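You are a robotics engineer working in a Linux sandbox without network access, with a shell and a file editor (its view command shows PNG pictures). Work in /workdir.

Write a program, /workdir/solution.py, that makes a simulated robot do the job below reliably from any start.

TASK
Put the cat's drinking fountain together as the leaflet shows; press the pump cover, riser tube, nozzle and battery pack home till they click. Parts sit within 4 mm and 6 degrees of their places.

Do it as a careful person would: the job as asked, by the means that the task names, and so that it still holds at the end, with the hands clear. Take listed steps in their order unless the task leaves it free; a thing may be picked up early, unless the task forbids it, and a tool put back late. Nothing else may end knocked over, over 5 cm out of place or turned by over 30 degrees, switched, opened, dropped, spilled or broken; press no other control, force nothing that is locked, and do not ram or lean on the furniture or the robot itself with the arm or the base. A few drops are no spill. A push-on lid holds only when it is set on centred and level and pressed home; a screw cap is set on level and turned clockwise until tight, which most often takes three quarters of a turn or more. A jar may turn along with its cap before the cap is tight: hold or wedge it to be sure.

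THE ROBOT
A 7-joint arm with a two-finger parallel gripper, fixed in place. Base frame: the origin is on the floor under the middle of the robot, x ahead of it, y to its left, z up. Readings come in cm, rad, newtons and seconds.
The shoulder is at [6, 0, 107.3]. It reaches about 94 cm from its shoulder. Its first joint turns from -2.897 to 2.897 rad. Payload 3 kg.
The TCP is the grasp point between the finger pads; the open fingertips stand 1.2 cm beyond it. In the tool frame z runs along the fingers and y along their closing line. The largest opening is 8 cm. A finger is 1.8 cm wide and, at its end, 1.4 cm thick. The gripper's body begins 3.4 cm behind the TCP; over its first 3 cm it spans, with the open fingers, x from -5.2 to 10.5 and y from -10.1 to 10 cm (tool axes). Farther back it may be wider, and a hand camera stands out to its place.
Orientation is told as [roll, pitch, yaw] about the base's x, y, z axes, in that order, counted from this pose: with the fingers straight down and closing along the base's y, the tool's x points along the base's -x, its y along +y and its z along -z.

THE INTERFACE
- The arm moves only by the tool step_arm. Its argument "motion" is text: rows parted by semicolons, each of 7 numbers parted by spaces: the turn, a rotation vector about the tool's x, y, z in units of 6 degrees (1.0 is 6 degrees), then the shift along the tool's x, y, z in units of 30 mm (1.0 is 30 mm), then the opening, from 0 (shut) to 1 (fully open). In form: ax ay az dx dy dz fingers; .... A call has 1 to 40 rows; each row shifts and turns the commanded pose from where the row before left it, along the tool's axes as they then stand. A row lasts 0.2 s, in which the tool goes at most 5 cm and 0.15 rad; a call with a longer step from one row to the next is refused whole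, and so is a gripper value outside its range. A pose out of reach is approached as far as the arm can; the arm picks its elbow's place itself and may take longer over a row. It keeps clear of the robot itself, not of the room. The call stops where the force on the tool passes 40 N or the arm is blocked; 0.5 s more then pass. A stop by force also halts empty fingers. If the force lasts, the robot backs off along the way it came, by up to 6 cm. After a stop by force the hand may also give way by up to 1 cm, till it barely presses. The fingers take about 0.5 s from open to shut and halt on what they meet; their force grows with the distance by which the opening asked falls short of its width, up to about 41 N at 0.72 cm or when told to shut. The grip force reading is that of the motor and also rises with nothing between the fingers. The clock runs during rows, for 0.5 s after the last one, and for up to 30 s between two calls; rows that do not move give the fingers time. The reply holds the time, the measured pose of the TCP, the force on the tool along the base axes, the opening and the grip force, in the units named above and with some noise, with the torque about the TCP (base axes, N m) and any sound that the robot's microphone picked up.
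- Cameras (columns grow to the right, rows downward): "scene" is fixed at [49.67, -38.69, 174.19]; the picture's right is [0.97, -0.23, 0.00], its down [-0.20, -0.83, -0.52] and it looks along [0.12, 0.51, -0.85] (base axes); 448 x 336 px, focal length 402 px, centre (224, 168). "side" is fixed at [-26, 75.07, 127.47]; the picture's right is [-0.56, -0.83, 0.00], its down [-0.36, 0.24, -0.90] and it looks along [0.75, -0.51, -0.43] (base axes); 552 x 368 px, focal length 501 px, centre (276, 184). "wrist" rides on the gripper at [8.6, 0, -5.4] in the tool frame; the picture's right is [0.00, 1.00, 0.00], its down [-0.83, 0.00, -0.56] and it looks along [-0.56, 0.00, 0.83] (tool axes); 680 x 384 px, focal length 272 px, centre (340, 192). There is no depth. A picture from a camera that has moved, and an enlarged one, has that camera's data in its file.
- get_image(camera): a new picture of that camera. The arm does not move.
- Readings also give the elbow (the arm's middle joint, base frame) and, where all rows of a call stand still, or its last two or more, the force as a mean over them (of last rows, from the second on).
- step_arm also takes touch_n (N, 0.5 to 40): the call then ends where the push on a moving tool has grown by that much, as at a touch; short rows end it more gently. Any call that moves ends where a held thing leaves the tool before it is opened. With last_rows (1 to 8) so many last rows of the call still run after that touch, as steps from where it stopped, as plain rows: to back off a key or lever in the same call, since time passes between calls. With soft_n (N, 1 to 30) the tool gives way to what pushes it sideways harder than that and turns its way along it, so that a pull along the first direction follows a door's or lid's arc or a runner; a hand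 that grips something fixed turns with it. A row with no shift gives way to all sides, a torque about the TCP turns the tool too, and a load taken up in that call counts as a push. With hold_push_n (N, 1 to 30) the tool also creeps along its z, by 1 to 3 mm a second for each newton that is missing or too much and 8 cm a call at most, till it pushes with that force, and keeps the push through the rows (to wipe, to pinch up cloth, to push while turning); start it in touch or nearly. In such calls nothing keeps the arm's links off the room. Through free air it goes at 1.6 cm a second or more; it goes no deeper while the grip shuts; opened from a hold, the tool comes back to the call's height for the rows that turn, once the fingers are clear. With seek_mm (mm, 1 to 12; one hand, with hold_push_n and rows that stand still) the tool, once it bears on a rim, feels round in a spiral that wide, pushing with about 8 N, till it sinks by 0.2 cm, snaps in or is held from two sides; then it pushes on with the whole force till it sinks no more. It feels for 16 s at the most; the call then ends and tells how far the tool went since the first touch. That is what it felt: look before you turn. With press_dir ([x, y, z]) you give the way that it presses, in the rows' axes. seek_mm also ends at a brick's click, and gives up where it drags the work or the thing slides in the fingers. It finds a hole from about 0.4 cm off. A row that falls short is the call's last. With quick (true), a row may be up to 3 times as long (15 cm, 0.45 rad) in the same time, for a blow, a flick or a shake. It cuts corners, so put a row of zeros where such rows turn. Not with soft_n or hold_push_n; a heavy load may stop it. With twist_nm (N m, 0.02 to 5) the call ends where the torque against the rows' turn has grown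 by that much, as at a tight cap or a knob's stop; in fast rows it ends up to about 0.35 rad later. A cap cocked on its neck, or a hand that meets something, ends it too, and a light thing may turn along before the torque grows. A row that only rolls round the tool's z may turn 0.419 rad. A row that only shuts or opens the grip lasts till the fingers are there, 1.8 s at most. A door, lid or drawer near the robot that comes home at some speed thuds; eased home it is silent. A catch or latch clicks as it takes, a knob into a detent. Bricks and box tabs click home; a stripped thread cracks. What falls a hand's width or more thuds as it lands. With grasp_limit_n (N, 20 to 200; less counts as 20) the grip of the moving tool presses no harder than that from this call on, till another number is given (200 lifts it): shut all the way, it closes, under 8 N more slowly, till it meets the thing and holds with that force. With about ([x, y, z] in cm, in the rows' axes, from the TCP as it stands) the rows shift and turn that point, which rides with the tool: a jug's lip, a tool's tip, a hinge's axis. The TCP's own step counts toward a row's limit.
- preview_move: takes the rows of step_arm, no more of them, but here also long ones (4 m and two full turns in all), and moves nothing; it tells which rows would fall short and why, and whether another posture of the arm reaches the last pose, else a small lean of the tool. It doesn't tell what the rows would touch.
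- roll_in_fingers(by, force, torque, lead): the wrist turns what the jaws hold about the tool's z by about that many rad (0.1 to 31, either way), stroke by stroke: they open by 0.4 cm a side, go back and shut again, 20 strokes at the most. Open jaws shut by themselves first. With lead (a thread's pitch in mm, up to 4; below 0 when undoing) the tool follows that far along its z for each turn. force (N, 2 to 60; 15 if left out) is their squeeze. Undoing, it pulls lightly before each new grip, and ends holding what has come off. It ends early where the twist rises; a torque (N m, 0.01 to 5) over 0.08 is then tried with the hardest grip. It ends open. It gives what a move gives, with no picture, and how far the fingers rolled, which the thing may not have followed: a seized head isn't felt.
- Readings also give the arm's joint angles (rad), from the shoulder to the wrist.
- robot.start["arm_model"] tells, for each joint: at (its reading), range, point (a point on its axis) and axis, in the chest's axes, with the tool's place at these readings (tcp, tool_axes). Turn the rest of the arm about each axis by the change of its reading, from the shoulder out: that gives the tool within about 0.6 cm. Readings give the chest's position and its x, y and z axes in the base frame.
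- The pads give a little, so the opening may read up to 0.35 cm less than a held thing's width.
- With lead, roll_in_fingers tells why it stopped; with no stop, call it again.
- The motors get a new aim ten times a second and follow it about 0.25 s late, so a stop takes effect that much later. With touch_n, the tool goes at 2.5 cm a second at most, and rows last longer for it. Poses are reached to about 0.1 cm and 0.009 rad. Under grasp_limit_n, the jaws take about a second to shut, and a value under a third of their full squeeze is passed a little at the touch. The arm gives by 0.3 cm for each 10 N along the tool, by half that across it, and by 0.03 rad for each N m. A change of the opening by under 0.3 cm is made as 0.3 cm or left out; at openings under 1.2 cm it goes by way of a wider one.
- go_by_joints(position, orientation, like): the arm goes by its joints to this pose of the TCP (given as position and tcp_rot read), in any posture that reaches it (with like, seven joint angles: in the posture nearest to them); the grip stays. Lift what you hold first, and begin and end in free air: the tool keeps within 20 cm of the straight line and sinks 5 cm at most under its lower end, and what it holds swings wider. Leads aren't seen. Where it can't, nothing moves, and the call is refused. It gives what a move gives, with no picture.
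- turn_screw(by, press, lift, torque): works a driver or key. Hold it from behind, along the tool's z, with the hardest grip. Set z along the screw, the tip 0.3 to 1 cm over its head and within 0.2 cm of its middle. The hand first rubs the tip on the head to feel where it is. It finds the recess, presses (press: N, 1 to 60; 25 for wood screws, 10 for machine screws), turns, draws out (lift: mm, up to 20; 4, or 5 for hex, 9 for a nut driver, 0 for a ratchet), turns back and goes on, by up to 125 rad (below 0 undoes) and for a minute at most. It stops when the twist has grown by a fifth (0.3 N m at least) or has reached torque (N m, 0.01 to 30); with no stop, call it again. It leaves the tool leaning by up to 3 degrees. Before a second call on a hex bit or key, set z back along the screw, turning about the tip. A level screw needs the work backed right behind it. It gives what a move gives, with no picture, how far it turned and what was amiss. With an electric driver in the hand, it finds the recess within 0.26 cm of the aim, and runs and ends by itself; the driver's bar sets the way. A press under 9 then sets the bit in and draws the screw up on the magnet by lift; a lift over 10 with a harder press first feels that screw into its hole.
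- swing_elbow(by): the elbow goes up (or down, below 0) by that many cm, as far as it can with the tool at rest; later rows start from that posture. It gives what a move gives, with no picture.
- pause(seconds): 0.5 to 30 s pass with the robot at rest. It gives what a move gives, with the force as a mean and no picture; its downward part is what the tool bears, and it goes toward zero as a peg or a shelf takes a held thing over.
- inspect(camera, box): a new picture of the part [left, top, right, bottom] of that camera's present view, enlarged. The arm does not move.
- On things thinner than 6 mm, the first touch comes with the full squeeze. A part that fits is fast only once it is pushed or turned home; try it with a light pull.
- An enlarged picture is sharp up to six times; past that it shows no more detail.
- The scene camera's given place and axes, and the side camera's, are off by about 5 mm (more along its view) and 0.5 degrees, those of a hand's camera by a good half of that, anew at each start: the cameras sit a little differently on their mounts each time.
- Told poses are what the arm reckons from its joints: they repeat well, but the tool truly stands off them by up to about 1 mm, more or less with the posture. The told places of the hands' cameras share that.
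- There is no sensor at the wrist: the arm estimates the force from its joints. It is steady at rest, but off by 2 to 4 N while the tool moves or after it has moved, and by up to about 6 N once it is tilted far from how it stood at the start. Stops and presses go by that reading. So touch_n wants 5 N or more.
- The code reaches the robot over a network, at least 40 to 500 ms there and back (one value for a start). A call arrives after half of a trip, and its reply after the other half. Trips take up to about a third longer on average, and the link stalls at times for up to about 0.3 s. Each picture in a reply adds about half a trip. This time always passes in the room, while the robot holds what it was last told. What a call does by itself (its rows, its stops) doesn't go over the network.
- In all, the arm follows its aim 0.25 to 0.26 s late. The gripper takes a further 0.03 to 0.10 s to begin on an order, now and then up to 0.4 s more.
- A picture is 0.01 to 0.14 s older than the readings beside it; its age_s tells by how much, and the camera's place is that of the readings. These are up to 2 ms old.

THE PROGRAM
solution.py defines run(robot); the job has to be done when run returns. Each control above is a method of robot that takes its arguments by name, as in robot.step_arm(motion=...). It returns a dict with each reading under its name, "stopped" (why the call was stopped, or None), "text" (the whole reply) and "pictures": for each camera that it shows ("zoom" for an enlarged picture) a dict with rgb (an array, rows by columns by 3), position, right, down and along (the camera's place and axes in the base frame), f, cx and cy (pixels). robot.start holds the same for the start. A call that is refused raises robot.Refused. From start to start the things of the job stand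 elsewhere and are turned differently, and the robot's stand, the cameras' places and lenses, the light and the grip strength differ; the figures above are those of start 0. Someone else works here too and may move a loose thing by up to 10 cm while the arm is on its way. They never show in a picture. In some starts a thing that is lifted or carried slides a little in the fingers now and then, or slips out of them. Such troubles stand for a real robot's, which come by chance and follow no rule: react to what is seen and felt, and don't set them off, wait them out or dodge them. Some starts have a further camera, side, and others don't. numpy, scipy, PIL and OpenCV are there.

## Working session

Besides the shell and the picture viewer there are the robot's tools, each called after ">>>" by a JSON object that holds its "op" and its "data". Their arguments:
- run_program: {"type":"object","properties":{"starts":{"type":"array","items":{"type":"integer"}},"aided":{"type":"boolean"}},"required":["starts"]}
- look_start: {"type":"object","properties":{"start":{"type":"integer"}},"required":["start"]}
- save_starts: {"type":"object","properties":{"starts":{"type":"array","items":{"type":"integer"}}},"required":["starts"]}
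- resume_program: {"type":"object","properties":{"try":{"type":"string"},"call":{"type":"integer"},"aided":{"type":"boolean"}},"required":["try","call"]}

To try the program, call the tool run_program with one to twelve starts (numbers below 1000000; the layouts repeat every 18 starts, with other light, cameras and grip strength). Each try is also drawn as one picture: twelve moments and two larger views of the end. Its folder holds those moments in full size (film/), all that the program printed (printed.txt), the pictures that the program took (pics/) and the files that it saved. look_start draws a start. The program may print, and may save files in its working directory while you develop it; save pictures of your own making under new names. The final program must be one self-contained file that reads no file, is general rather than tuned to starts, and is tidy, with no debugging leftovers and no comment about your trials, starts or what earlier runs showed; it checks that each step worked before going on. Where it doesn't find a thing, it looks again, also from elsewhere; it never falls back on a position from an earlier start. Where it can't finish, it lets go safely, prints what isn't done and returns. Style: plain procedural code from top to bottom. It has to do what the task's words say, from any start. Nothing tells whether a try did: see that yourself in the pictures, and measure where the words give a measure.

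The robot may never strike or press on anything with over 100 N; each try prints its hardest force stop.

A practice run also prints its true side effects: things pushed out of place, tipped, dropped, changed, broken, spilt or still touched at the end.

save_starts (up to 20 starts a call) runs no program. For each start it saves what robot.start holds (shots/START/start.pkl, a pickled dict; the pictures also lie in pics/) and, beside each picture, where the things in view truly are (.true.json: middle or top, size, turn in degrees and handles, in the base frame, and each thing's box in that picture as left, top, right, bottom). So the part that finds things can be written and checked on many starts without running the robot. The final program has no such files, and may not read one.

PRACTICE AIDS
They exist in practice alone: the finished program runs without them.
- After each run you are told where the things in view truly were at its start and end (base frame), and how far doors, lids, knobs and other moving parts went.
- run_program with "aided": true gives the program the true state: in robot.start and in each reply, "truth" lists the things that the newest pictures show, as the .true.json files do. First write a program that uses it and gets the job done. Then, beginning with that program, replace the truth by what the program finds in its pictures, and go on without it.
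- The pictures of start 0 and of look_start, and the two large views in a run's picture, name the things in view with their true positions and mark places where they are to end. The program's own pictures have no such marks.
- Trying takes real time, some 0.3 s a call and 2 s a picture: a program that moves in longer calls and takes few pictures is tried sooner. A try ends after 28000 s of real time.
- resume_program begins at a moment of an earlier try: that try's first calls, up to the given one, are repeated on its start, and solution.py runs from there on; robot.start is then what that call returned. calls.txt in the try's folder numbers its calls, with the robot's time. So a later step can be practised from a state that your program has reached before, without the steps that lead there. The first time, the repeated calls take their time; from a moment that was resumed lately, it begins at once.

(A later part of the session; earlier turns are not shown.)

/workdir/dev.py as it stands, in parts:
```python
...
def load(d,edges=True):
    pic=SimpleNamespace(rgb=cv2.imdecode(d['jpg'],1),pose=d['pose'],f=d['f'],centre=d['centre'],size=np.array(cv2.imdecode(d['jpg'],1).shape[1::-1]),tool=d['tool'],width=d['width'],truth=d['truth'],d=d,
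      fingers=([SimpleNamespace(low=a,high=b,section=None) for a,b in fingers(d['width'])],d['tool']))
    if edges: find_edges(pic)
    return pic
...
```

>>> {"op": "run_program", "data": {"starts": [63,64,65,66,67,68], "aided": false}}

```text
start 63: the program ran to its end; ended at 903 s after 617 calls; force stops 0; side effects: none; picture: runs/084_start63/film.png
truly, at the start (base frame, cm): cat fountain bowl middle [58.9, -26.9, 78.2], turned -93.0 degrees; fountain pump middle [32.6, -14.1, 75.3], turned 125.0 degrees; impeller middle [29.2, 0.7, 75.3], turned 50.0 degrees; foam sleeve middle [42.1, 10.2, 75.7], turned 150.0 degrees; filter basket middle [60.1, -2.8, 75.7], turned -159.0 degrees; carbon filter middle [33.2, -38.6, 74.8], turned -101.0 degrees; carbon filter middle [32.0, -28.1, 74.8], turned -143.0 degrees; carbon filter middle [36.4, -58.9, 74.8], turned 70.0 degrees; steel drinking dish middle [61.7, -52.0, 75.1], turned -86.0 degrees; flower spout middle [32.0, -48.9, 74.8], turned -166.0 degrees; pump cover middle [43.9, -14.0, 75.6], turned 93.0 degrees; riser tube middle [40.6, 19.9, 74.9], turned 57.0 degrees; nozzle middle [44.7, -34.8, 74.8], turned -144.0 degrees; battery pack middle [41.5, -45.1, 75.0], turned -9.0 degrees; small drying block middle [37.8, 0.5, 74.8], turned -90.0 degrees; fountain leaflet middle [83.0, -29.0, 87.3], turned -89.0 degrees
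truly, at the end (base frame, cm): cat fountain bowl middle [58.9, -26.9, 78.2], turned -93.0 degrees; fountain pump middle [59.0, -25.2, 76.3], turned 136.0 degrees; impeller middle [59.0, -25.2, 77.1], turned -94.0 degrees; foam sleeve middle [59.0, -25.0, 76.7], turned 102.0 degrees; filter basket middle [59.0, -25.2, 81.1], turned 146.0 degrees; carbon filter middle [56.4, -28.9, 80.6], turned -164.0 degrees; carbon filter middle [57.0, -21.1, 80.5], turned 19.0 degrees; carbon filter middle [63.5, -25.5, 80.6], turned 127.0 degrees; steel drinking dish middle [58.9, -25.2, 82.8], turned -59.0 degrees; flower spout middle [59.0, -25.2, 84.7], turned -168.0 degrees; pump cover middle [59.0, -25.2, 78.4], turned 73.0 degrees; riser tube middle [59.0, -25.2, 82.7], turned -33.0 degrees; nozzle middle [59.0, -25.2, 86.5], turned -176.0 degrees; battery pack middle [58.5, -35.5, 78.1], turned 87.0 degrees; fountain leaflet middle [83.0, -29.0, 87.3], turned -89.0 degrees
The impeller: it is no longer where it was.
The fountain is put together.

start 64: the program ran to its end; ended at 997 s after 675 calls; force stops 0; side effects: none; picture: runs/084_start64/film.png
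truly, at the start (base frame, cm): cat fountain bowl middle [48.4, -27.4, 78.2], turned -97.0 degrees; fountain pump middle [63.6, -27.8, 75.3], turned 83.0 degrees; impeller middle [61.7, -7.3, 75.3], turned -50.0 degrees; foam sleeve middle [45.8, 17.3, 75.7], turned 9.0 degrees; filter basket middle [62.0, 10.8, 75.7], turned 38.0 degrees; carbon filter middle [33.9, -35.2, 74.8], turned 19.0 degrees; carbon filter middle [37.3, -44.2, 74.8], turned -56.0 degrees; carbon filter middle [42.5, -52.0, 74.8], turned -86.0 degrees; steel drinking dish middle [57.2, -60.9, 75.1], turned -84.0 degrees; flower spout middle [41.2, -59.8, 74.8], turned -48.0 degrees; pump cover middle [49.4, -4.8, 75.6], turned -49.0 degrees; riser tube middle [35.6, -13.0, 74.9], turned 90.0 degrees; nozzle middle [45.8, -76.4, 74.8], turned -106.0 degrees; battery pack middle [53.6, -43.7, 75.0], turned -25.0 degrees; small drying block middle [37.8, -4.5, 74.8], turned -90.0 degrees
truly, at the end (base frame, cm): cat fountain bowl middle [48.4, -27.4, 78.2], turned -97.0 degrees; fountain pump middle [48.6, -25.5, 76.3], turned -90.0 degrees; impeller middle [48.6, -25.5, 77.1], turned -68.0 degrees; foam sleeve middle [48.7, -25.6, 76.7], turned -56.0 degrees; filter basket middle [48.6, -25.5, 81.1], turned 23.0 degrees; carbon filter middle [46.0, -29.1, 80.5], turned -93.0 degrees; carbon filter middle [46.9, -21.3, 80.5], turned -62.0 degrees; carbon filter middle [53.0, -26.1, 80.5], turned -42.0 degrees; steel drinking dish middle [48.6, -25.5, 82.8], turned -61.0 degrees; flower spout middle [48.7, -25.6, 84.7], turned -26.0 degrees; pump cover middle [48.6, -25.5, 78.4], turned -91.0 degrees; riser tube middle [48.6, -25.5, 82.7], turned -37.0 degrees; nozzle middle [48.6, -25.5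, 86.5], turned -89.0 degrees; battery pack middle [47.3, -36.0, 78.1], turned 83.0 degrees; fountain leaflet middle [82.0, -29.8, 87.3], turned -86.0 degrees; small drying block middle [37.8, -4.5, 74.8], turned -90.0 degrees
The riser: it slipped out of the fingers.
The fountain is put together.

start 65: the program ran to its end; ended at 911 s after 668 calls; force stops 0; side effects: none; picture: runs/084_start65/film.png
truly, at the start (base frame, cm): cat fountain bowl middle [18.8, 56.8, 78.2], turned -93.0 degrees; fountain pump middle [-19.0, 42.5, 75.3], turned -164.0 degrees; impeller middle [-22.0, 48.6, 75.3], turned -129.0 degrees; foam sleeve middle [3.1, 59.9, 75.7], turned -168.0 degrees; filter basket middle [-16.6, 63.9, 75.7], turned 43.0 degrees; carbon filter middle [27.9, 77.0, 74.8], turned -112.0 degrees; carbon filter middle [58.1, 48.8, 74.8], turned 13.0 degrees; carbon filter middle [52.8, 38.8, 74.8], turned -157.0 degrees; steel drinking dish middle [45.6, 67.8, 75.1], turned 60.0 degrees; flower spout middle [68.8, 52.7, 74.8], turned -105.0 degrees; pump cover middle [0.8, 40.1, 75.6], turned -127.0 degrees; riser tube middle [-7.3, 42.5, 74.9], turned -152.0 degrees; nozzle middle [45.8, 48.6, 74.8], turned -90.0 degrees; battery pack middle [43.5, 42.1, 75.0], turned 75.0 degrees; small drying block middle [-5.5, 47.8, 74.8], turned 0.0 degrees
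truly, at the end (base frame, cm): cat fountain bowl middle [18.8, 56.8, 78.2], turned -93.0 degrees; fountain pump middle [18.8, 58.6, 76.3], turned 163.0 degrees; impeller middle [18.7, 58.6, 77.1], turned 177.0 degrees; foam sleeve middle [18.9, 58.6, 76.7], turned -108.0 degrees; filter basket middle [18.8, 58.6, 81.1], turned 27.0 degrees; carbon filter middle [16.8, 62.6, 80.5], turned 125.0 degrees; carbon filter middle [16.3, 54.8, 80.5], turned 24.0 degrees; carbon filter middle [23.3, 58.4, 80.6], turned 164.0 degrees; steel drinking dish middle [18.8, 58.6, 82.8], turned 87.0 degrees; flower spout middle [18.8, 58.6, 84.7], turned -83.0 degrees; pump cover middle [18.8, 58.6, 78.4], turned -143.0 degrees; riser tube middle [18.8, 58.6, 82.7], turned 28.0 degrees; nozzle middle [18.8, 58.6, 86.5], turned -78.0 degrees; battery pack middle [18.4, 48.2, 78.1], turned 88.0 degrees; small drying block middle [-5.5, 47.8, 74.8], turned 0.0 degrees; fountain leaflet middle [17.6, 92.1, 87.3], turned 2.0 degrees
The flower: it is no longer where it was.
The flower: it slipped out of the fingers.
The fountain is put together.

start 66: the program ran to its end; ended at 858 s after 607 calls; force stops 0; side effects: none; picture: runs/084_start66/film.png
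truly, at the start (base frame, cm): cat fountain bowl middle [19.1, 66.3, 78.2], turned 106.0 degrees; fountain pump middle [29.7, 46.2, 75.3], turned 36.0 degrees; impeller middle [-21.9, 62.2, 75.3], turned -161.0 degrees; foam sleeve middle [15.8, 43.3, 75.7], turned 81.0 degrees; filter basket middle [-3.4, 70.8, 75.7], turned -5.0 degrees; carbon filter middle [47.1, 50.4, 74.8], turned 61.0 degrees; carbon filter middle [35.1, 57.1, 74.8], turned -126.0 degrees; carbon filter middle [73.1, 47.5, 74.8], turned -140.0 degrees; steel drinking dish middle [62.2, 65.0, 75.1], turned 85.0 degrees; flower spout middle [61.1, 46.7, 74.8], turned -117.0 degrees; pump cover middle [-18.7, 52.6, 75.6], turned 17.0 degrees; riser tube middle [0.9, 53.5, 74.9], turned -118.0 degrees; nozzle middle [13.0, 49.8, 74.8], turned -55.0 degrees; battery pack middle [37.8, 66.3, 75.0], turned 102.0 degrees
truly, at the end (base frame, cm): cat fountain bowl middle [19.1, 66.3, 78.2], turned 106.0 degrees; fountain pump middle [19.6, 64.6, 76.3], turned 80.0 degrees; impeller middle [19.7, 64.7, 77.1], turned 169.0 degrees; foam sleeve middle [19.5, 64.7, 76.7], turned 96.0 degrees; filter basket middle [19.7, 64.6, 81.1], turned -14.0 degrees; carbon filter middle [20.9, 69.0, 80.6], turned 89.0 degrees; carbon filter middle [15.4, 63.3, 80.5], turned 53.0 degrees; carbon filter middle [22.9, 61.5, 80.6], turned -33.0 degrees; steel drinking dish middle [19.8, 64.6, 82.8], turned 117.0 degrees; flower spout middle [19.7, 64.6, 84.7], turned -82.0 degrees; pump cover middle [19.6, 64.6, 78.4], turned -28.0 degrees; riser tube middle [19.6, 64.6, 82.7], turned 46.0 degrees; nozzle middle [19.6, 64.6, 86.5], turned -54.0 degrees; battery pack middle [16.8, 74.6, 78.1], turned -75.0 degrees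; fountain leaflet middle [17.4, 91.7, 87.3], turned 3.0 degrees; small drying block middle [-0.5, 47.8, 74.8], turned 0.0 degrees
The fountain is put together.

start 67: the program ran to its end; ended at 900 s after 622 calls; force stops 0; side effects: none; picture: runs/084_start67/film.png
truly, at the start (base frame, cm): cat fountain bowl middle [43.4, 17.7, 78.2], turned 41.0 degrees; fountain pump middle [54.0, 29.9, 75.3], turned 109.0 degrees; impeller middle [37.0, 33.7, 75.3], turned 157.0 degrees; foam sleeve middle [22.9, 39.6, 75.7], turned 170.0 degrees; filter basket middle [34.1, 51.7, 75.7], turned 14.0 degrees; carbon filter middle [78.5, -10.8, 74.8], turned -19.0 degrees; carbon filter middle [60.5, -7.2, 74.8], turned -117.0 degrees; carbon filter middle [69.1, -9.5, 74.8], turned 27.0 degrees; steel drinking dish middle [88.7, 4.9, 75.1], turned -77.0 degrees; flower spout middle [65.5, 27.4, 74.8], turned 5.0 degrees; pump cover middle [62.3, 39.5, 75.6], turned 130.0 degrees; riser tube middle [51.4, 43.4, 74.9], turned -86.0 degrees; nozzle middle [74.2, 14.0, 74.8], turned 135.0 degrees; battery pack middle [52.6, 5.0, 75.0], turned 33.0 degrees; small drying block middle [29.9, 30.6, 74.8], turned -45.0 degrees
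truly, at the end (base frame, cm): cat fountain bowl middle [43.4, 17.7, 78.2], turned 41.0 degrees; fountain pump middle [42.1, 16.4, 76.3], turned 131.0 degrees; impeller middle [42.0, 16.4, 77.1], turned 53.0 degrees; foam sleeve middle [42.1, 16.4, 76.7], turned 126.0 degrees; filter basket middle [42.0, 16.3, 81.1], turned -79.0 degrees; carbon filter middle [46.5, 17.2, 80.6], turned -1.0 degrees; carbon filter middle [39.1, 19.7, 80.6], turned 29.0 degrees; carbon filter middle [40.6, 12.0, 80.6], turned 112.0 degrees; steel drinking dish middle [42.1, 16.3, 82.8], turned 25.0 degrees; flower spout middle [42.1, 16.4, 84.7], turned 3.0 degrees; pump cover middle [42.1, 16.4, 78.4], turned 124.0 degrees; riser tube middle [42.1, 16.4, 82.7], turned 10.0 degrees; nozzle middle [42.1, 16.4, 86.5], turned 145.0 degrees; battery pack middle [49.9, 23.3, 78.1], turned -139.0 degrees; small drying block middle [29.9, 30.6, 74.8], turned -45.0 degrees; fountain leaflet middle [78.1, 45.4, 87.3], turned -50.0 degrees
The sleeve: it slipped out of the fingers.
The battery: it slipped out of the fingers.
The fountain is put together.

start 68: the program ran to its end; ended at 736 s after 544 calls; force stops 0; side effects: none; picture: runs/084_start68/film.png
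truly, at the start (base frame, cm): cat fountain bowl middle [17.7, 59.9, 78.2], turned 86.0 degrees; fountain pump middle [7.1, 45.4, 75.3], turned 179.0 degrees; impeller middle [17.5, 42.5, 75.3], turned -91.0 degrees; foam sleeve middle [0.4, 57.9, 75.7], turned -119.0 degrees; filter basket middle [-18.3, 76.0, 75.7], turned 27.0 degrees; carbon filter middle [40.4, 47.3, 74.8], turned 76.0 degrees; carbon filter middle [31.3, 39.6, 74.8], turned -160.0 degrees; carbon filter middle [66.4, 61.2, 74.8], turned -70.0 degrees; steel drinking dish middle [46.7, 64.1, 75.1], turned 85.0 degrees; flower spout middle [63.8, 41.3, 74.8], turned 33.0 degrees; pump cover middle [0.3, 67.1, 75.6], turned 102.0 degrees; riser tube middle [10.3, 36.6, 74.9], turned 169.0 degrees; nozzle middle [25.1, 43.1, 74.8], turned 5.0 degrees; battery pack middle [50.6, 48.4, 75.0], turned 5.0 degrees
truly, at the end (base frame, cm): cat fountain bowl middle [17.6, 59.7, 78.2], turned 85.0 degrees; fountain pump middle [17.4, 58.0, 76.3], turned 178.0 degrees; impeller middle [17.4, 58.0, 77.1], turned -106.0 degrees; foam sleeve middle [17.3, 57.9, 76.7], turned -172.0 degrees; filter basket middle [17.4, 58.0, 81.1], turned -32.0 degrees; carbon filter middle [12.8, 58.1, 80.5], turned 174.0 degrees; carbon filter middle [19.7, 61.8, 80.7], turned -162.0 degrees; carbon filter middle [19.4, 54.0, 80.5], turned -1.0 degrees; steel drinking dish middle [17.5, 58.0, 82.8], turned 112.0 degrees; flower spout middle [17.4, 57.9, 84.7], turned 89.0 degrees; pump cover middle [17.4, 58.0, 78.4], turned 68.0 degrees; riser tube middle [17.4, 58.0, 82.7], turned 89.0 degrees; nozzle middle [17.4, 58.0, 86.5], turned 16.0 degrees; battery pack middle [18.4, 68.3, 78.1], turned -96.0 degrees;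 fountain leaflet middle [21.9, 86.4, 87.3], turned -3.0 degrees; small drying block middle [-5.5, 42.8, 74.8], turned 0.0 degrees
The fountain is put together.
```

```bash
cd /workdir && cp solution.py solution_084.py && ls runs/084_start63 runs/084_start63/film && python3 -c "
from PIL import Image
print(Image.open('runs/084_start63/film.png').size)"
```

```text
runs/084_start63:
calls.txt
film
film.png
pics
printed.txt
solution.py

runs/084_start63/film:
00_0s.png
01_38s.png
02_64s.png
03_100s.png
04_147s.png
05_215s.png
06_276s.png
07_382s.png
08_537s.png
09_700s.png
10_778s.png
11_903s.png
(1280, 1000)
```

View /workdir/runs/084_start67/film.png

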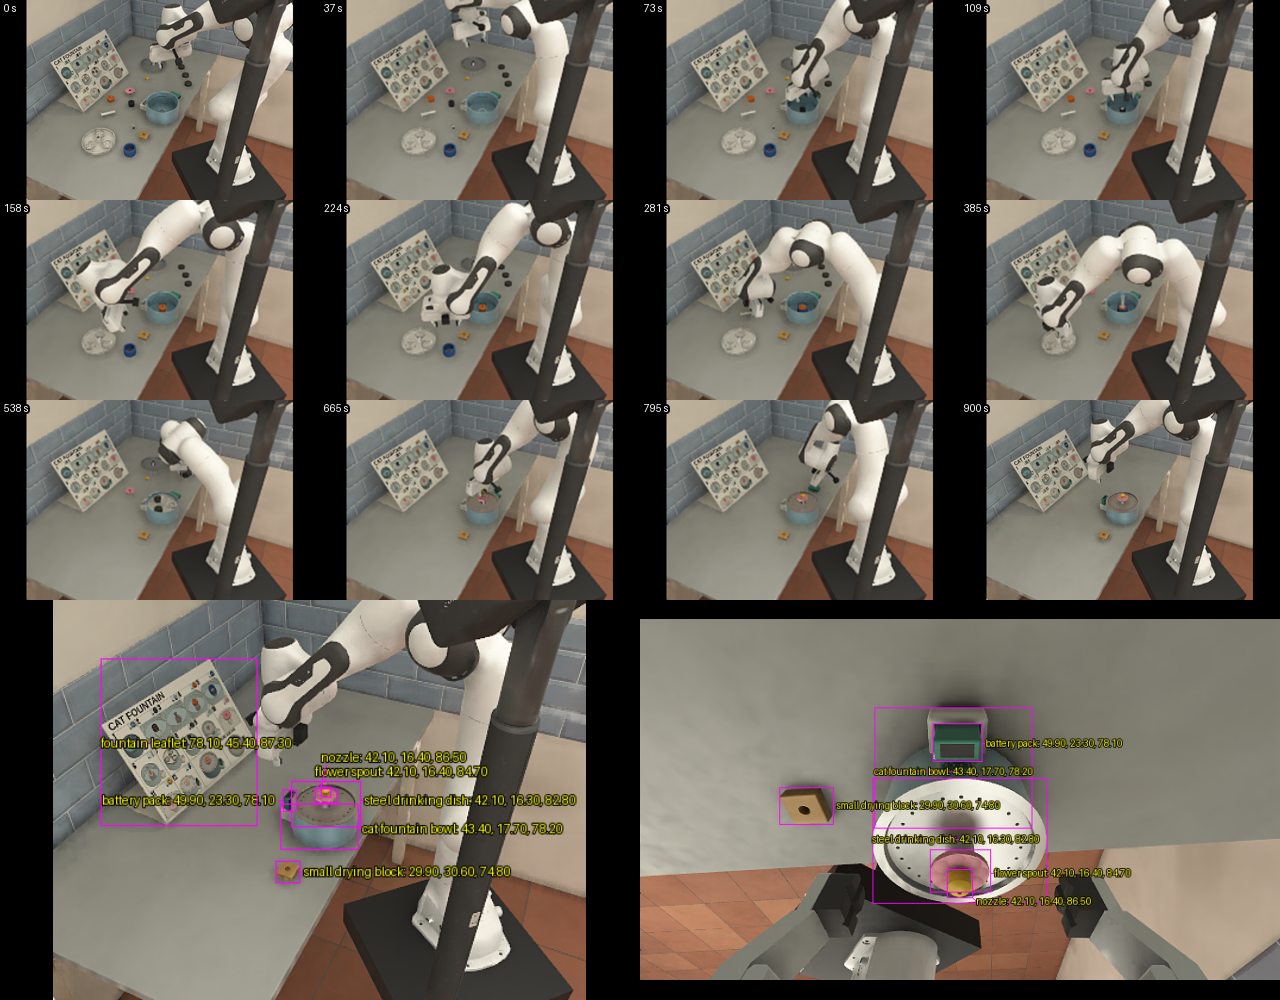

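```bash
cd /workdir && cat > ends.py <<'EOF'
import sys,glob
from PIL import Image,ImageDraw
Ds=[d for a in sys.argv[1:] for d in sorted(glob.glob('/workdir/runs/%03d_start*'%int(a)))]
W,H=480,300;n=len(Ds);M=Image.new('RGB',(3*W,H*((n+2)//3)))
for i,D in enumerate(Ds):
    im=Image.open(D+'/film.png').crop((640,600,1280,1000)).resize((W,H),Image.LANCZOS);ImageDraw.Draw(im).text((4,2),D.split('/')[-1],fill='white');M.paste(im,(i%3*W,i//3*H))
M.save('/workdir/ends.png')
for D in Ds:
    t=open(D+'/calls.txt').read()
    print(D[-12:],'clicks heard:',sum(('snap' in l or 'click' in l) for l in t.split('\n')))
EOF
python3 ends.py 84; head -c 600 runs/084_start63/calls.txt
```

```text
/084_start63 clicks heard: 0
/084_start64 clicks heard: 0
/084_start65 clicks heard: 0
/084_start66 clicks heard: 0
/084_start67 clicks heard: 0
/084_start68 clicks heard: 0
1 0.2 s preview_move
2 2.0 s step_arm
3 2.2 s get_image
4 3.0 s preview_move
5 4.5 s step_arm
6 4.8 s get_image
7 5.4 s preview_move
8 7.5 s step_arm
9 7.6 s get_image
10 8.6 s preview_move
11 11.9 s step_arm
12 12.1 s inspect
13 12.7 s preview_move
14 16.0 s step_arm
15 16.1 s inspect
16 16.8 s preview_move
17 18.3 s step_arm
18 18.4 s inspect
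19 19.0 s preview_move
20 22.1 s step_arm
21 22.3 s inspect
22 22.9 s preview_move
23 26.0 s step_arm
24 26.1 s inspect
25 26.9 s inspect
26 27.4 s preview_move
27 32.3 s step_arm
28 32.4 s get_image
29 33.1 s preview_move
30 35.1 s step_arm
31 35.2 s g
```

View /workdir/ends.png

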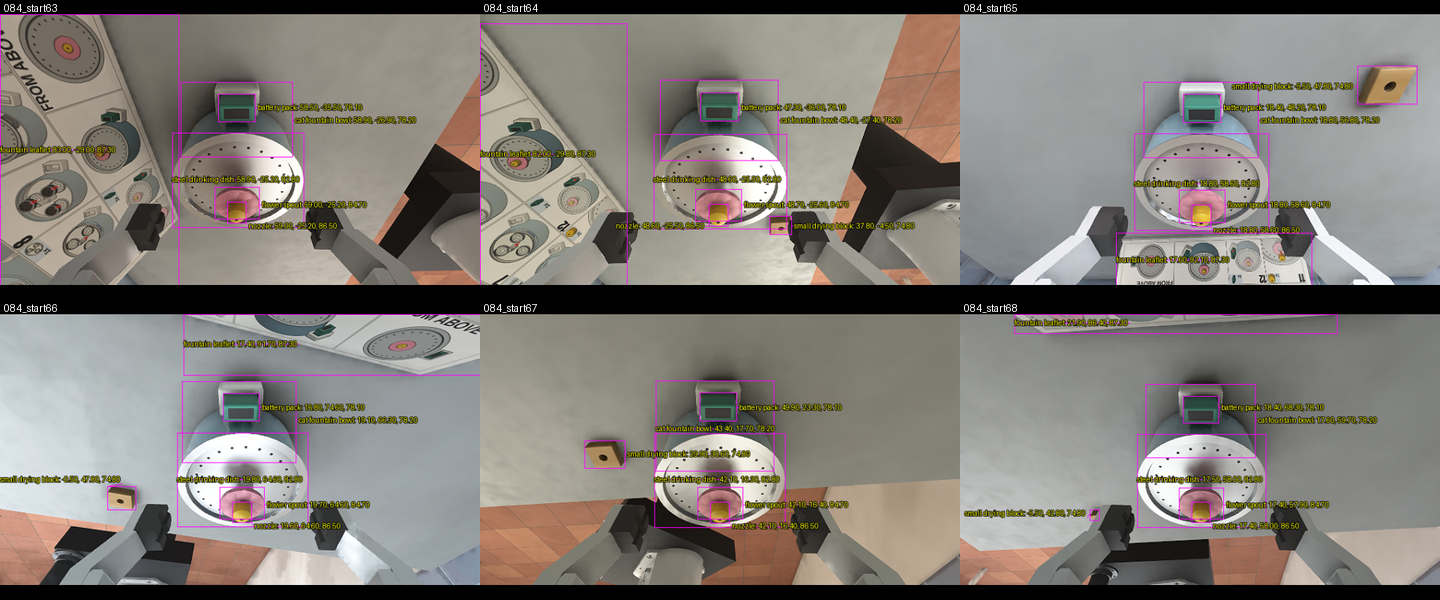

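>>> {"op": "run_program", "data": {"starts": [69,70,71,72,73,74], "aided": false}}

```text
start 69: the program ran to its end; ended at 1067 s after 666 calls; force stops 0; side effects: none; picture: runs/085_start69/film.png
truly, at the start (base frame, cm): cat fountain bowl middle [42.2, 51.1, 78.2], turned -38.0 degrees; fountain pump middle [13.5, 47.5, 75.3], turned 5.0 degrees; impeller middle [46.9, 68.7, 75.3], turned -152.0 degrees; foam sleeve middle [7.9, 62.2, 75.7], turned -19.0 degrees; filter basket middle [25.5, 81.0, 75.7], turned -24.0 degrees; carbon filter middle [55.0, 22.1, 74.8], turned -50.0 degrees; carbon filter middle [42.5, 27.6, 74.8], turned -164.0 degrees; carbon filter middle [72.7, 17.2, 74.8], turned -75.0 degrees; steel drinking dish middle [81.4, 32.2, 75.1], turned 12.0 degrees; flower spout middle [53.4, 62.7, 74.8], turned -33.0 degrees; pump cover middle [31.1, 62.7, 75.6], turned 72.0 degrees; riser tube middle [26.0, 48.9, 74.9], turned -54.0 degrees; nozzle middle [30.4, 36.2, 74.8], turned 86.0 degrees; battery pack middle [59.1, 37.5, 75.0], turned -132.0 degrees; small drying block middle [15.7, 58.9, 74.8], turned -45.0 degrees
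truly, at the end (base frame, cm): cat fountain bowl middle [42.2, 51.1, 78.2], turned -38.0 degrees; fountain pump middle [40.8, 52.1, 76.3], turned -16.0 degrees; impeller middle [40.8, 52.1, 77.1], turned -132.0 degrees; foam sleeve middle [40.8, 52.1, 76.7], turned -56.0 degrees; filter basket middle [40.9, 52.1, 81.1], turned -36.0 degrees; carbon filter middle [43.5, 55.9, 80.5], turned -25.0 degrees; carbon filter middle [36.4, 52.5, 80.6], turned -19.0 degrees; carbon filter middle [42.8, 48.0, 80.5], turned 23.0 degrees; steel drinking dish middle [40.9, 52.2, 82.8], turned 37.0 degrees; flower spout middle [40.8, 52.1, 84.7], turned -176.0 degrees; pump cover middle [40.8, 52.1, 78.4], turned 3.0 degrees; riser tube middle [40.8, 52.1, 82.7], turned 143.0 degrees; nozzle middle [40.8, 52.1, 86.5], turned 78.0 degrees; battery pack middle [49.0, 45.8, 78.1], turned 142.0 degrees; fountain leaflet middle [63.3, 73.4, 87.3], turned -45.0 degrees; small drying block middle [15.7, 58.9, 74.8], turned -45.0 degrees
The basket: it slipped out of the fingers.
The fountain is put together.

start 70: the program ran to its end; ended at 840 s after 567 calls; force stops 0; side effects: none; picture: runs/085_start70/film.png
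truly, at the start (base frame, cm): cat fountain bowl middle [20.5, 48.2, 78.2], turned 2.0 degrees; fountain pump middle [1.7, 40.3, 75.3], turned 88.0 degrees; impeller middle [2.3, 50.2, 75.3], turned -93.0 degrees; foam sleeve middle [2.3, 57.6, 75.7], turned 85.0 degrees; filter basket middle [-14.5, 53.0, 75.7], turned -35.0 degrees; carbon filter middle [13.2, 64.3, 74.8], turned -50.0 degrees; carbon filter middle [54.2, 39.3, 74.8], turned 121.0 degrees; carbon filter middle [20.5, 34.0, 74.8], turned -72.0 degrees; steel drinking dish middle [55.5, 63.5, 75.1], turned 56.0 degrees; flower spout middle [45.2, 45.8, 74.8], turned 113.0 degrees; pump cover middle [-17.6, 32.8, 75.6], turned 157.0 degrees; riser tube middle [10.0, 32.5, 74.9], turned 92.0 degrees; nozzle middle [28.4, 65.9, 74.8], turned -154.0 degrees; battery pack middle [36.7, 32.9, 75.0], turned 172.0 degrees
truly, at the end (base frame, cm): cat fountain bowl middle [20.5, 48.2, 78.2], turned 2.0 degrees; fountain pump middle [18.7, 48.0, 76.3], turned 90.0 degrees; impeller middle [18.8, 48.0, 77.1], turned -151.0 degrees; foam sleeve middle [18.7, 48.1, 76.7], turned 43.0 degrees; filter basket middle [18.7, 47.9, 81.1], turned -119.0 degrees; carbon filter middle [14.9, 45.6, 80.6], turned 102.0 degrees; carbon filter middle [18.7, 52.4, 80.6], turned 168.0 degrees; carbon filter middle [22.7, 45.7, 80.5], turned -56.0 degrees; steel drinking dish middle [18.8, 47.9, 82.8], turned 88.0 degrees; flower spout middle [18.7, 48.0, 84.7], turned 146.0 degrees; pump cover middle [18.7, 48.0, 78.4], turned 112.0 degrees; riser tube middle [18.7, 48.0, 82.7], turned 121.0 degrees; nozzle middle [18.7, 48.0, 86.5], turned -168.0 degrees; battery pack middle [29.1, 48.5, 78.1], turned -178.0 degrees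; fountain leaflet middle [16.3, 80.1, 87.3], turned -3.0 degrees; small drying block middle [-5.5, 37.8, 74.8], turned 0.0 degrees
The fountain is put together.

start 71: the program ran to its end; ended at 948 s after 616 calls; force stops 1, the hardest at 40 N; side effects: none; picture: runs/085_start71/film.png
truly, at the start (base frame, cm): cat fountain bowl middle [23.1, 46.6, 78.2], turned 65.0 degrees; fountain pump middle [33.1, 64.2, 75.3], turned -9.0 degrees; impeller middle [-0.6, 77.6, 75.3], turned 65.0 degrees; foam sleeve middle [12.8, 75.6, 75.7], turned -39.0 degrees; filter basket middle [-16.2, 68.3, 75.7], turned -130.0 degrees; carbon filter middle [36.8, 72.4, 74.8], turned -41.0 degrees; carbon filter middle [66.2, 43.6, 74.8], turned 154.0 degrees; carbon filter middle [41.1, 43.4, 74.8], turned -103.0 degrees; steel drinking dish middle [51.0, 69.5, 75.1], turned -3.0 degrees; flower spout middle [65.8, 56.7, 74.8], turned -57.0 degrees; pump cover middle [1.7, 65.5, 75.6], turned -117.0 degrees; riser tube middle [-9.6, 52.7, 74.9], turned 45.0 degrees; nozzle middle [56.9, 57.1, 74.8], turned -28.0 degrees; battery pack middle [28.1, 71.4, 75.0], turned -148.0 degrees; small drying block middle [-0.5, 47.8, 74.8], turned 0.0 degrees
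truly, at the end (base frame, cm): cat fountain bowl middle [23.1, 46.6, 78.2], turned 65.0 degrees; fountain pump middle [22.2, 45.0, 76.3], turned 13.0 degrees; impeller middle [22.2, 44.9, 77.1], turned 51.0 degrees; foam sleeve middle [22.3, 45.0, 76.7], turned -79.0 degrees; filter basket middle [22.2, 44.9, 81.1], turned -175.0 degrees; carbon filter middle [26.0, 47.5, 80.5], turned 141.0 degrees; carbon filter middle [18.1, 46.8, 80.5], turned -79.0 degrees; steel drinking dish middle [22.2, 44.9, 82.8], turned 32.0 degrees; flower spout middle [22.2, 45.0, 84.7], turned -37.0 degrees; pump cover middle [22.2, 45.0, 78.4], turned -143.0 degrees; riser tube middle [22.2, 45.0, 82.7], turned 5.0 degrees; nozzle middle [22.2, 45.0, 86.5], turned -8.0 degrees; battery pack middle [26.8, 54.4, 78.1], turned -115.0 degrees; small drying block middle [-0.5, 47.8, 74.8], turned 0.0 degrees; fountain leaflet middle [21.9, 92.7, 87.3], turned -4.0 degrees
The filter: it slipped out of the fingers.
The filter: it slipped out of the fingers.
The fountain is put together.

start 72: the program ran to its end; ended at 799 s after 575 calls; force stops 0; side effects: wj riser on the floor; picture: runs/085_start72/film.png
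truly, at the start (base frame, cm): cat fountain bowl middle [59.8, 24.8, 78.2], turned -45.0 degrees; fountain pump middle [46.7, 36.2, 75.3], turned 128.0 degrees; impeller middle [37.1, 40.9, 75.3], turned -83.0 degrees; foam sleeve middle [32.5, 49.1, 75.7], turned -138.0 degrees; filter basket middle [41.8, 59.5, 75.7], turned 44.0 degrees; carbon filter middle [49.4, 8.5, 74.8], turned 63.0 degrees; carbon filter middle [66.6, 0.7, 74.8], turned 65.0 degrees; carbon filter middle [70.5, 9.5, 74.8], turned -153.0 degrees; steel drinking dish middle [88.8, 14.0, 75.1], turned -29.0 degrees; flower spout middle [74.4, -5.2, 74.8], turned -25.0 degrees; pump cover middle [46.9, 16.8, 75.6], turned 134.0 degrees; riser tube middle [38.7, 21.7, 74.9], turned -172.0 degrees; nozzle middle [76.3, 27.5, 74.8], turned -49.0 degrees; battery pack middle [56.1, -2.9, 75.0], turned -145.0 degrees; small drying block middle [33.4, 34.2, 74.8], turned -45.0 degrees
truly, at the end (base frame, cm): cat fountain bowl middle [59.8, 24.8, 78.2], turned -45.0 degrees; fountain pump middle [58.5, 26.1, 76.3], turned 172.0 degrees; impeller middle [58.5, 26.1, 77.1], turned -106.0 degrees; foam sleeve middle [58.5, 26.1, 76.7], turned -166.0 degrees; filter basket middle [41.8, 59.5, 75.7], turned 44.0 degrees; carbon filter middle [49.4, 8.5, 74.8], turned 63.0 degrees; carbon filter middle [66.6, 0.7, 74.8], turned 65.0 degrees; carbon filter middle [70.5, 9.5, 74.8], turned -153.0 degrees; steel drinking dish middle [88.8, 14.0, 75.1], turned -29.0 degrees; flower spout middle [74.4, -5.2, 74.8], turned -25.0 degrees; pump cover middle [58.5, 26.1, 78.4], turned 149.0 degrees; riser tube middle [51.0, 32.1, 1.0], turned 72.0 degrees; nozzle middle [76.3, 27.5, 74.8], turned -49.0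 degrees; battery pack middle [56.1, -2.9, 75.0], turned -145.0 degrees
The riser: it slipped out of the fingers.
The riser: it slipped out of the fingers.
A view was left out: there is no way to look there.
A view was left out: there is no way to look there.
The riser: it is not to be found.
A view was left out: there is no way to look there.
A view was left out: there is no way to look there.
The riser: it is not to be found.
Not fitted: riser, basket, filter, filter, filter, dish, flower, nozzle, battery.

start 73: the program ran to its end; ended at 821 s after 538 calls; force stops 1, the hardest at 40 N; side effects: none; picture: runs/085_start73/film.png
truly, at the start (base frame, cm): cat fountain bowl middle [25.4, 61.2, 78.2], turned -92.0 degrees; fountain pump middle [4.1, 63.9, 75.3], turned 159.0 degrees; impeller middle [13.6, 64.2, 75.3], turned 102.0 degrees; foam sleeve middle [13.4, 40.5, 75.7], turned 58.0 degrees; filter basket middle [-10.1, 73.5, 75.7], turned -7.0 degrees; carbon filter middle [46.1, 43.5, 74.8], turned -28.0 degrees; carbon filter middle [64.3, 49.1, 74.8], turned 43.0 degrees; carbon filter middle [41.6, 63.6, 74.8], turned 139.0 degrees; steel drinking dish middle [57.3, 68.3, 75.1], turned 9.0 degrees; flower spout middle [30.5, 42.9, 74.8], turned -140.0 degrees; pump cover middle [-6.8, 52.7, 75.6], turned 87.0 degrees; riser tube middle [8.4, 50.8, 74.9], turned 109.0 degrees; nozzle middle [40.9, 69.9, 74.8], turned -53.0 degrees; battery pack middle [55.1, 45.7, 75.0], turned -45.0 degrees; small drying block middle [-0.5, 47.8, 74.8], turned 0.0 degrees
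truly, at the end (base frame, cm): cat fountain bowl middle [25.4, 61.2, 78.2], turned -92.0 degrees; fountain pump middle [25.4, 62.9, 76.3], turned 128.0 degrees; impeller middle [25.4, 62.9, 77.1], turned -20.0 degrees; foam sleeve middle [25.5, 63.1, 76.7], turned 57.0 degrees; filter basket middle [25.3, 63.0, 81.1], turned -92.0 degrees; carbon filter middle [23.3, 66.9, 80.5], turned 44.0 degrees; carbon filter middle [29.9, 62.9, 80.5], turned -4.0 degrees; steel drinking dish middle [25.3, 62.9, 82.8], turned 22.0 degrees; flower spout middle [25.4, 63.0, 84.7], turned -122.0 degrees; pump cover middle [25.4, 62.9, 78.4], turned 57.0 degrees; riser tube middle [25.4, 62.9, 82.7], turned 88.0 degrees; nozzle middle [25.4, 63.0, 86.5], turned -145.0 degrees; battery pack middle [25.1, 52.6, 78.1], turned 87.0 degrees; small drying block middle [-0.5, 47.8, 74.8], turned 0.0 degrees; fountain leaflet middle [25.7, 91.9, 87.3], turned 3.0 degrees
The fountain is put together.

start 74: the program ran to its end; ended at 992 s after 653 calls; force stops 1, the hardest at 40 N; side effects: none; picture: runs/085_start74/film.png
truly, at the start (base frame, cm): cat fountain bowl middle [49.9, -24.4, 78.2], turned -90.0 degrees; fountain pump middle [47.3, 7.9, 75.3], turned -15.0 degrees; impeller middle [47.4, -0.9, 75.3], turned 99.0 degrees; foam sleeve middle [35.0, -10.6, 75.7], turned -13.0 degrees; filter basket middle [59.4, -2.1, 75.7], turned 90.0 degrees; carbon filter middle [34.0, -48.7, 74.8], turned 32.0 degrees; carbon filter middle [62.8, -44.9, 74.8], turned 43.0 degrees; carbon filter middle [33.0, -60.4, 74.8], turned -59.0 degrees; steel drinking dish middle [49.0, -51.1, 75.1], turned 179.0 degrees; flower spout middle [32.3, -37.3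, 74.8], turned -167.0 degrees; pump cover middle [53.5, 14.8, 75.6], turned -23.0 degrees; riser tube middle [44.0, -7.5, 74.9], turned 125.0 degrees; nozzle middle [32.9, -26.6, 74.8], turned -174.0 degrees; battery pack middle [64.1, -61.0, 75.0], turned 157.0 degrees; small drying block middle [37.8, 0.5, 74.8], turned -90.0 degrees
truly, at the end (base frame, cm): cat fountain bowl middle [49.8, -24.5, 78.2], turned -92.0 degrees; fountain pump middle [49.8, -22.7, 76.3], turned -64.0 degrees; impeller middle [49.8, -22.6, 77.1], turned 26.0 degrees; foam sleeve middle [49.9, -22.7, 76.7], turned -29.0 degrees; filter basket middle [49.8, -22.7, 81.1], turned 30.0 degrees; carbon filter middle [47.6, -26.7, 80.5], turned -24.0 degrees; carbon filter middle [54.3, -22.7, 80.5], turned 90.0 degrees; carbon filter middle [47.6, -18.9, 80.6], turned -106.0 degrees; steel drinking dish middle [49.7, -22.7, 82.8], turned -138.0 degrees; flower spout middle [49.8, -22.7, 84.7], turned -137.0 degrees; pump cover middle [49.8, -22.7, 78.4], turned -71.0 degrees; riser tube middle [49.8, -22.7, 82.7], turned -3.0 degrees; nozzle middle [49.8, -22.7, 86.5], turned -175.0 degrees; battery pack middle [49.5, -33.1, 78.1], turned -91.0 degrees; fountain leaflet middle [81.1, -34.0, 87.3], turned -90.0 degrees; small drying block middle [37.8, 0.5, 74.8], turned -90.0 degrees
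The filter: it is no longer where it was.
The battery: it slipped out of the fingers.
The fountain is put together.
```

```bash
cd /workdir && python3 ends.py 85 >/dev/null; for s in 71 72 73; do echo $s; ls runs/085_start$s/pics | wc -l; ls runs/085_start$s/pics | head -4; done; ls runs/085_start72/film
```

```text
71
266
000_scene.json
000_scene.png
000_side.json
000_side.png
72
308
000_scene.json
000_scene.png
000_side.json
000_side.png
73
226
000_scene.json
000_scene.png
000_side.json
000_side.png
00_0s.png
01_42s.png
02_68s.png
03_103s.png
04_129s.png
05_182s.png
06_236s.png
07_337s.png
08_422s.png
09_590s.png
10_694s.png
11_799s.png
```

View /workdir/ends.png

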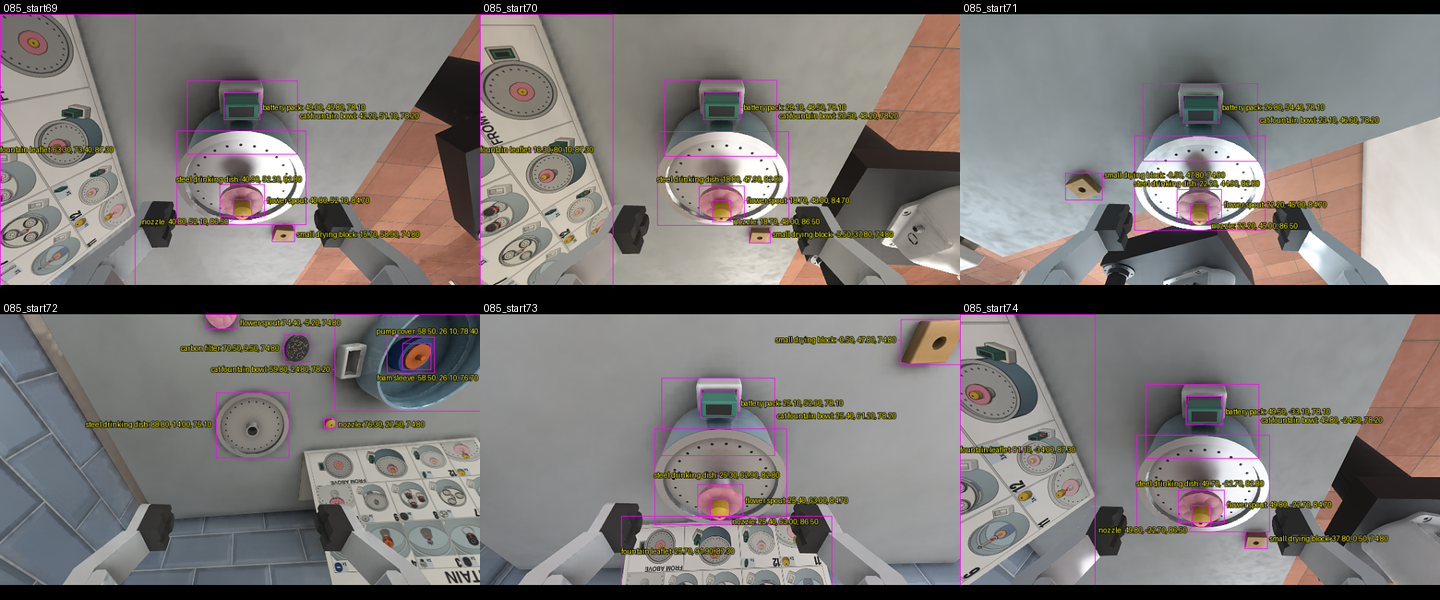

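View /workdir/runs/085_start72/film.png

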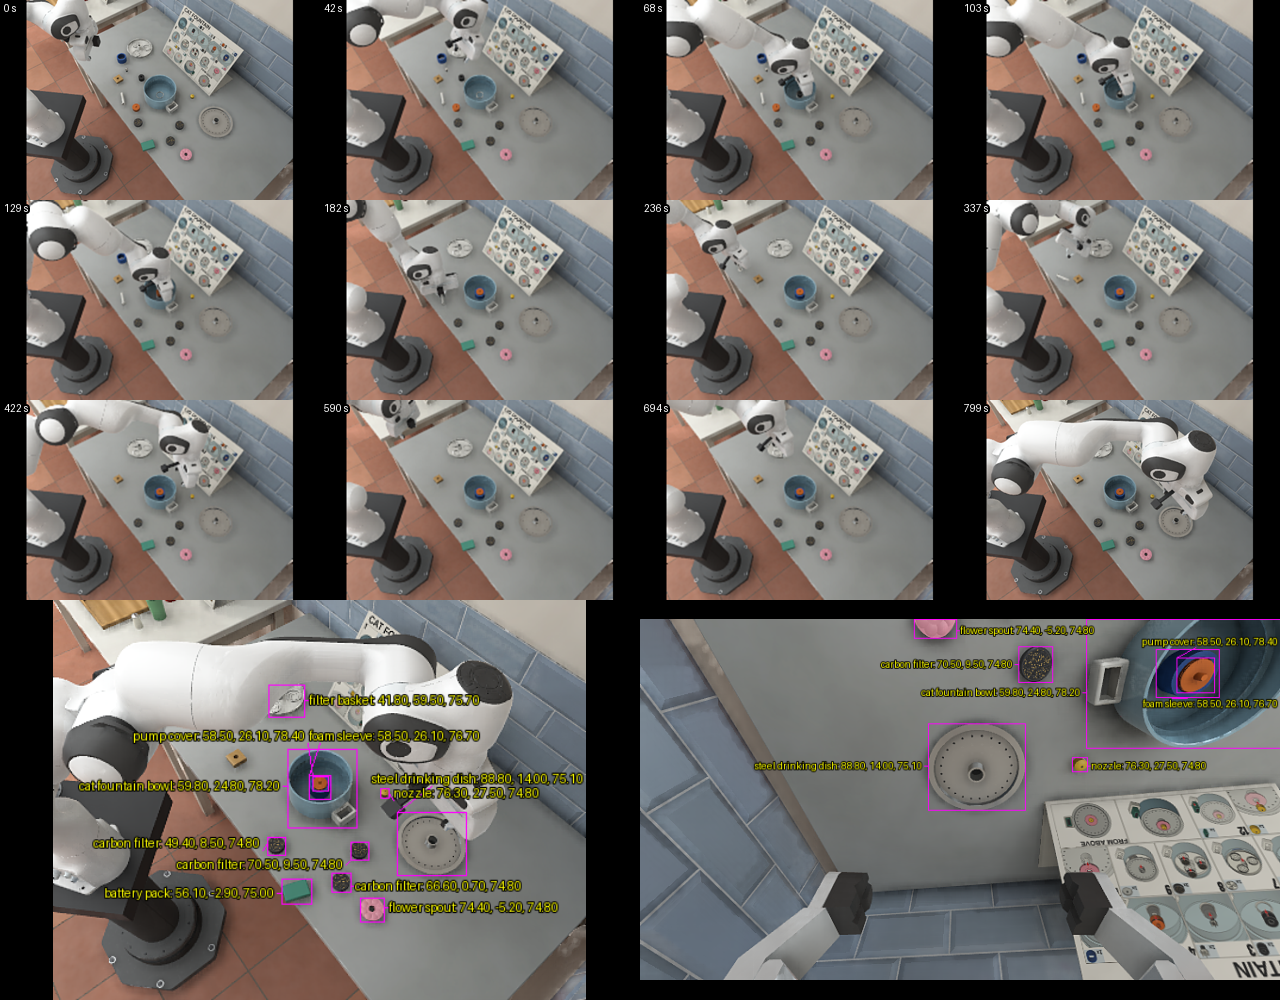

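```bash
cd /workdir && cat runs/085_start72/pics/001_wrist.json | head -30; python3 - <<'EOF'
import glob,json
D='/workdir/runs/085_start72'
calls=[l.split() for l in open(D+'/calls.txt')]
pc=[c for c in calls if c[3] in('get_image','inspect')]
fs=[f for f in sorted(glob.glob(D+'/pics/*.png')) if not f.split('/')[-1].startswith('000')]
print(len(pc),len(fs))
for c,f in zip(pc,fs):
    if 170<float(c[1])<420:
        j=json.load(open(f[:-4]+'.json'));print(c[0],c[1],f.split('/')[-1],j.get('position'))
EOF
```

```text
151 151
157 170.6 181_wrist.png [35.2, 19.29, 102.69]
158 171.1 182_zoom.png [35.23, 19.29, 102.71]
161 175.9 186_zoom.png [34.07, 32.95, 83.65]
169 185.7 195_zoom.png [34.01, 32.96, 85.12]
174 192.9 201_zoom.png [22.61, 44.51, 92.68]
183 205.9 211_zoom.png [8.1, 44.03, 97.42]
186 209.5 214_zoom.png [16.44, 27.75, 97.31]
189 213.5 217_zoom.png [33.96, 37.51, 97.43]
193 228.0 222_zoom.png [16.84, 32.8, 89.74]
226 263.0 258_wrist.png [53.64, 23.51, 115.72]
231 271.4 263_zoom.png [51.46, 37.83, 98.89]
234 275.0 266_zoom.png [46.37, 20.01, 98.94]
237 279.0 270_zoom.png [66.15, 15.09, 98.94]
240 285.0 273_wrist.png [21.73, 45.27, 102.58]
243 288.6 276_wrist.png [24.59, 20.69, 102.66]
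246 292.6 279_wrist.png [51.29, 24.53, 102.64]
249 300.3 283_zoom.png [18.49, 50.78, 94.57]
252 303.9 286_zoom.png [24.54, 33.52, 94.63]
255 307.9 289_zoom.png [43.32, 40.72, 94.59]
258 321.8 293_zoom.png [33.43, 57.38, 82.73]
266 330.8 301_zoom.png [33.59, 57.4, 84.2]
274 343.7 310_wrist.png [53.69, 23.63, 115.86]
277 347.8 313_zoom.png [51.43, 37.86, 98.85]
280 351.5 316_zoom.png [46.34, 19.99, 98.85]
283 355.5 320_zoom.png [66.15, 15.02, 98.84]
287 362.6 324_wrist.png [10.29, 50.61, 102.54]
290 366.2 327_wrist.png [19.43, 27.74, 102.47]
293 370.2 330_wrist.png [44.3, 38.53, 102.52]
296 379.2 334_wrist.png [49.29, 41.7, 102.52]
299 382.8 337_wrist.png [42.46, 18.02, 102.41]
302 386.8 340_wrist.png [68.78, 11.34, 102.49]
305 392.1 343_wrist.png [25.96, 47.18, 115.58]
308 394.6 346_wrist.png [40.65, 31.5, 115.54]
311 397.2 349_wrist.png [56.29, 16.67, 115.5]
314 400.4 353_wrist.png [61.5, 1.24, 112.31]
317 404.3 356_wrist.png [63.4, -7.24, 102.82]
320 407.6 359_wrist.png [49.86, 8.52, 103.74]
323 410.4 362_wrist.png [32.69, 24.96, 103.69]
326 413.3 365_wrist.png [17.27, 41.44, 103.69]
329 415.9 368_wrist.png [33.27, 56.34, 102.85]
332 419.4 371_wrist.png [48.23, 40.48, 102.74]cat: runs/085_start72/pics/001_wrist.json: No such file or directory
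```

```bash
cd /workdir && cat > mont.py <<'EOF'
import sys,glob
from PIL import Image,ImageDraw
D=sys.argv[1];fs=[glob.glob('%s/pics/%03d_*.png'%(D,int(a)))[0] for a in sys.argv[2:]]
W,H=400,226;M=Image.new('RGB',(4*W,H*((len(fs)+3)//4)))
for i,f in enumerate(fs):
    im=Image.open(f).convert('RGB').resize((W,H),Image.LANCZOS);ImageDraw.Draw(im).text((4,2),f.split('/')[-1],fill='red');M.paste(im,(i%4*W,i//4*H))
M.save('/workdir/mont.png')
EOF
python3 mont.py runs/085_start72 181 195 201 214 222 273 276 286 293 301 310 327; sed -n 160,175p runs/085_start72/calls.txt | tr '\n' ';'; echo; sed -n 190,226p runs/085_start72/calls.txt | tr '\n' ';'; echo;  sed -n 255,275p runs/085_start72/calls.txt | tr '\n' ';'
```

```text
160 175.8 s step_arm;161 175.9 s inspect;162 177.0 s step_arm;163 178.6 s step_arm;164 180.4 s step_arm;165 182.2 s step_arm;166 183.4 s step_arm;167 184.6 s step_arm;168 185.6 s step_arm;169 185.7 s inspect;170 186.3 s preview_move;171 187.3 s step_arm;172 192.0 s step_arm;173 192.8 s step_arm;174 192.9 s inspect;175 194.7 s step_arm;
190 223.5 s preview_move;191 227.2 s step_arm;192 228.0 s step_arm;193 228.0 s inspect;194 229.0 s step_arm;195 230.6 s step_arm;196 232.4 s step_arm;197 233.8 s step_arm;198 234.5 s step_arm;199 235.8 s step_arm;200 236.6 s step_arm;201 237.6 s step_arm;202 238.7 s step_arm;203 239.5 s step_arm;204 240.7 s step_arm;205 242.0 s step_arm;206 242.8 s step_arm;207 243.9 s step_arm;208 244.9 s step_arm;209 245.7 s step_arm;210 246.7 s step_arm;211 247.7 s step_arm;212 248.4 s step_arm;213 250.0 s step_arm;214 250.9 s step_arm;215 251.9 s step_arm;216 253.1 s step_arm;217 253.9 s step_arm;218 255.0 s step_arm;219 255.4 s preview_move;220 256.7 s step_arm;221 258.2 s step_arm;222 259.2 s step_arm;223 260.6 s step_arm;224 260.9 s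 preview_move;225 262.9 s step_arm;226 263.0 s get_image;
255 307.9 s inspect;256 318.2 s preview_move;257 321.7 s step_arm;258 321.8 s inspect;259 322.9 s step_arm;260 324.5 s step_arm;261 326.2 s step_arm;262 327.8 s step_arm;263 328.6 s step_arm;264 329.8 s step_arm;265 330.8 s step_arm;266 330.8 s inspect;267 331.5 s preview_move;268 332.4 s step_arm;269 337.0 s step_arm;270 338.0 s step_arm;271 339.3 s step_arm;272 339.6 s preview_move;273 343.7 s step_arm;274 343.7 s get_image;275 344.4 s preview_move;
```

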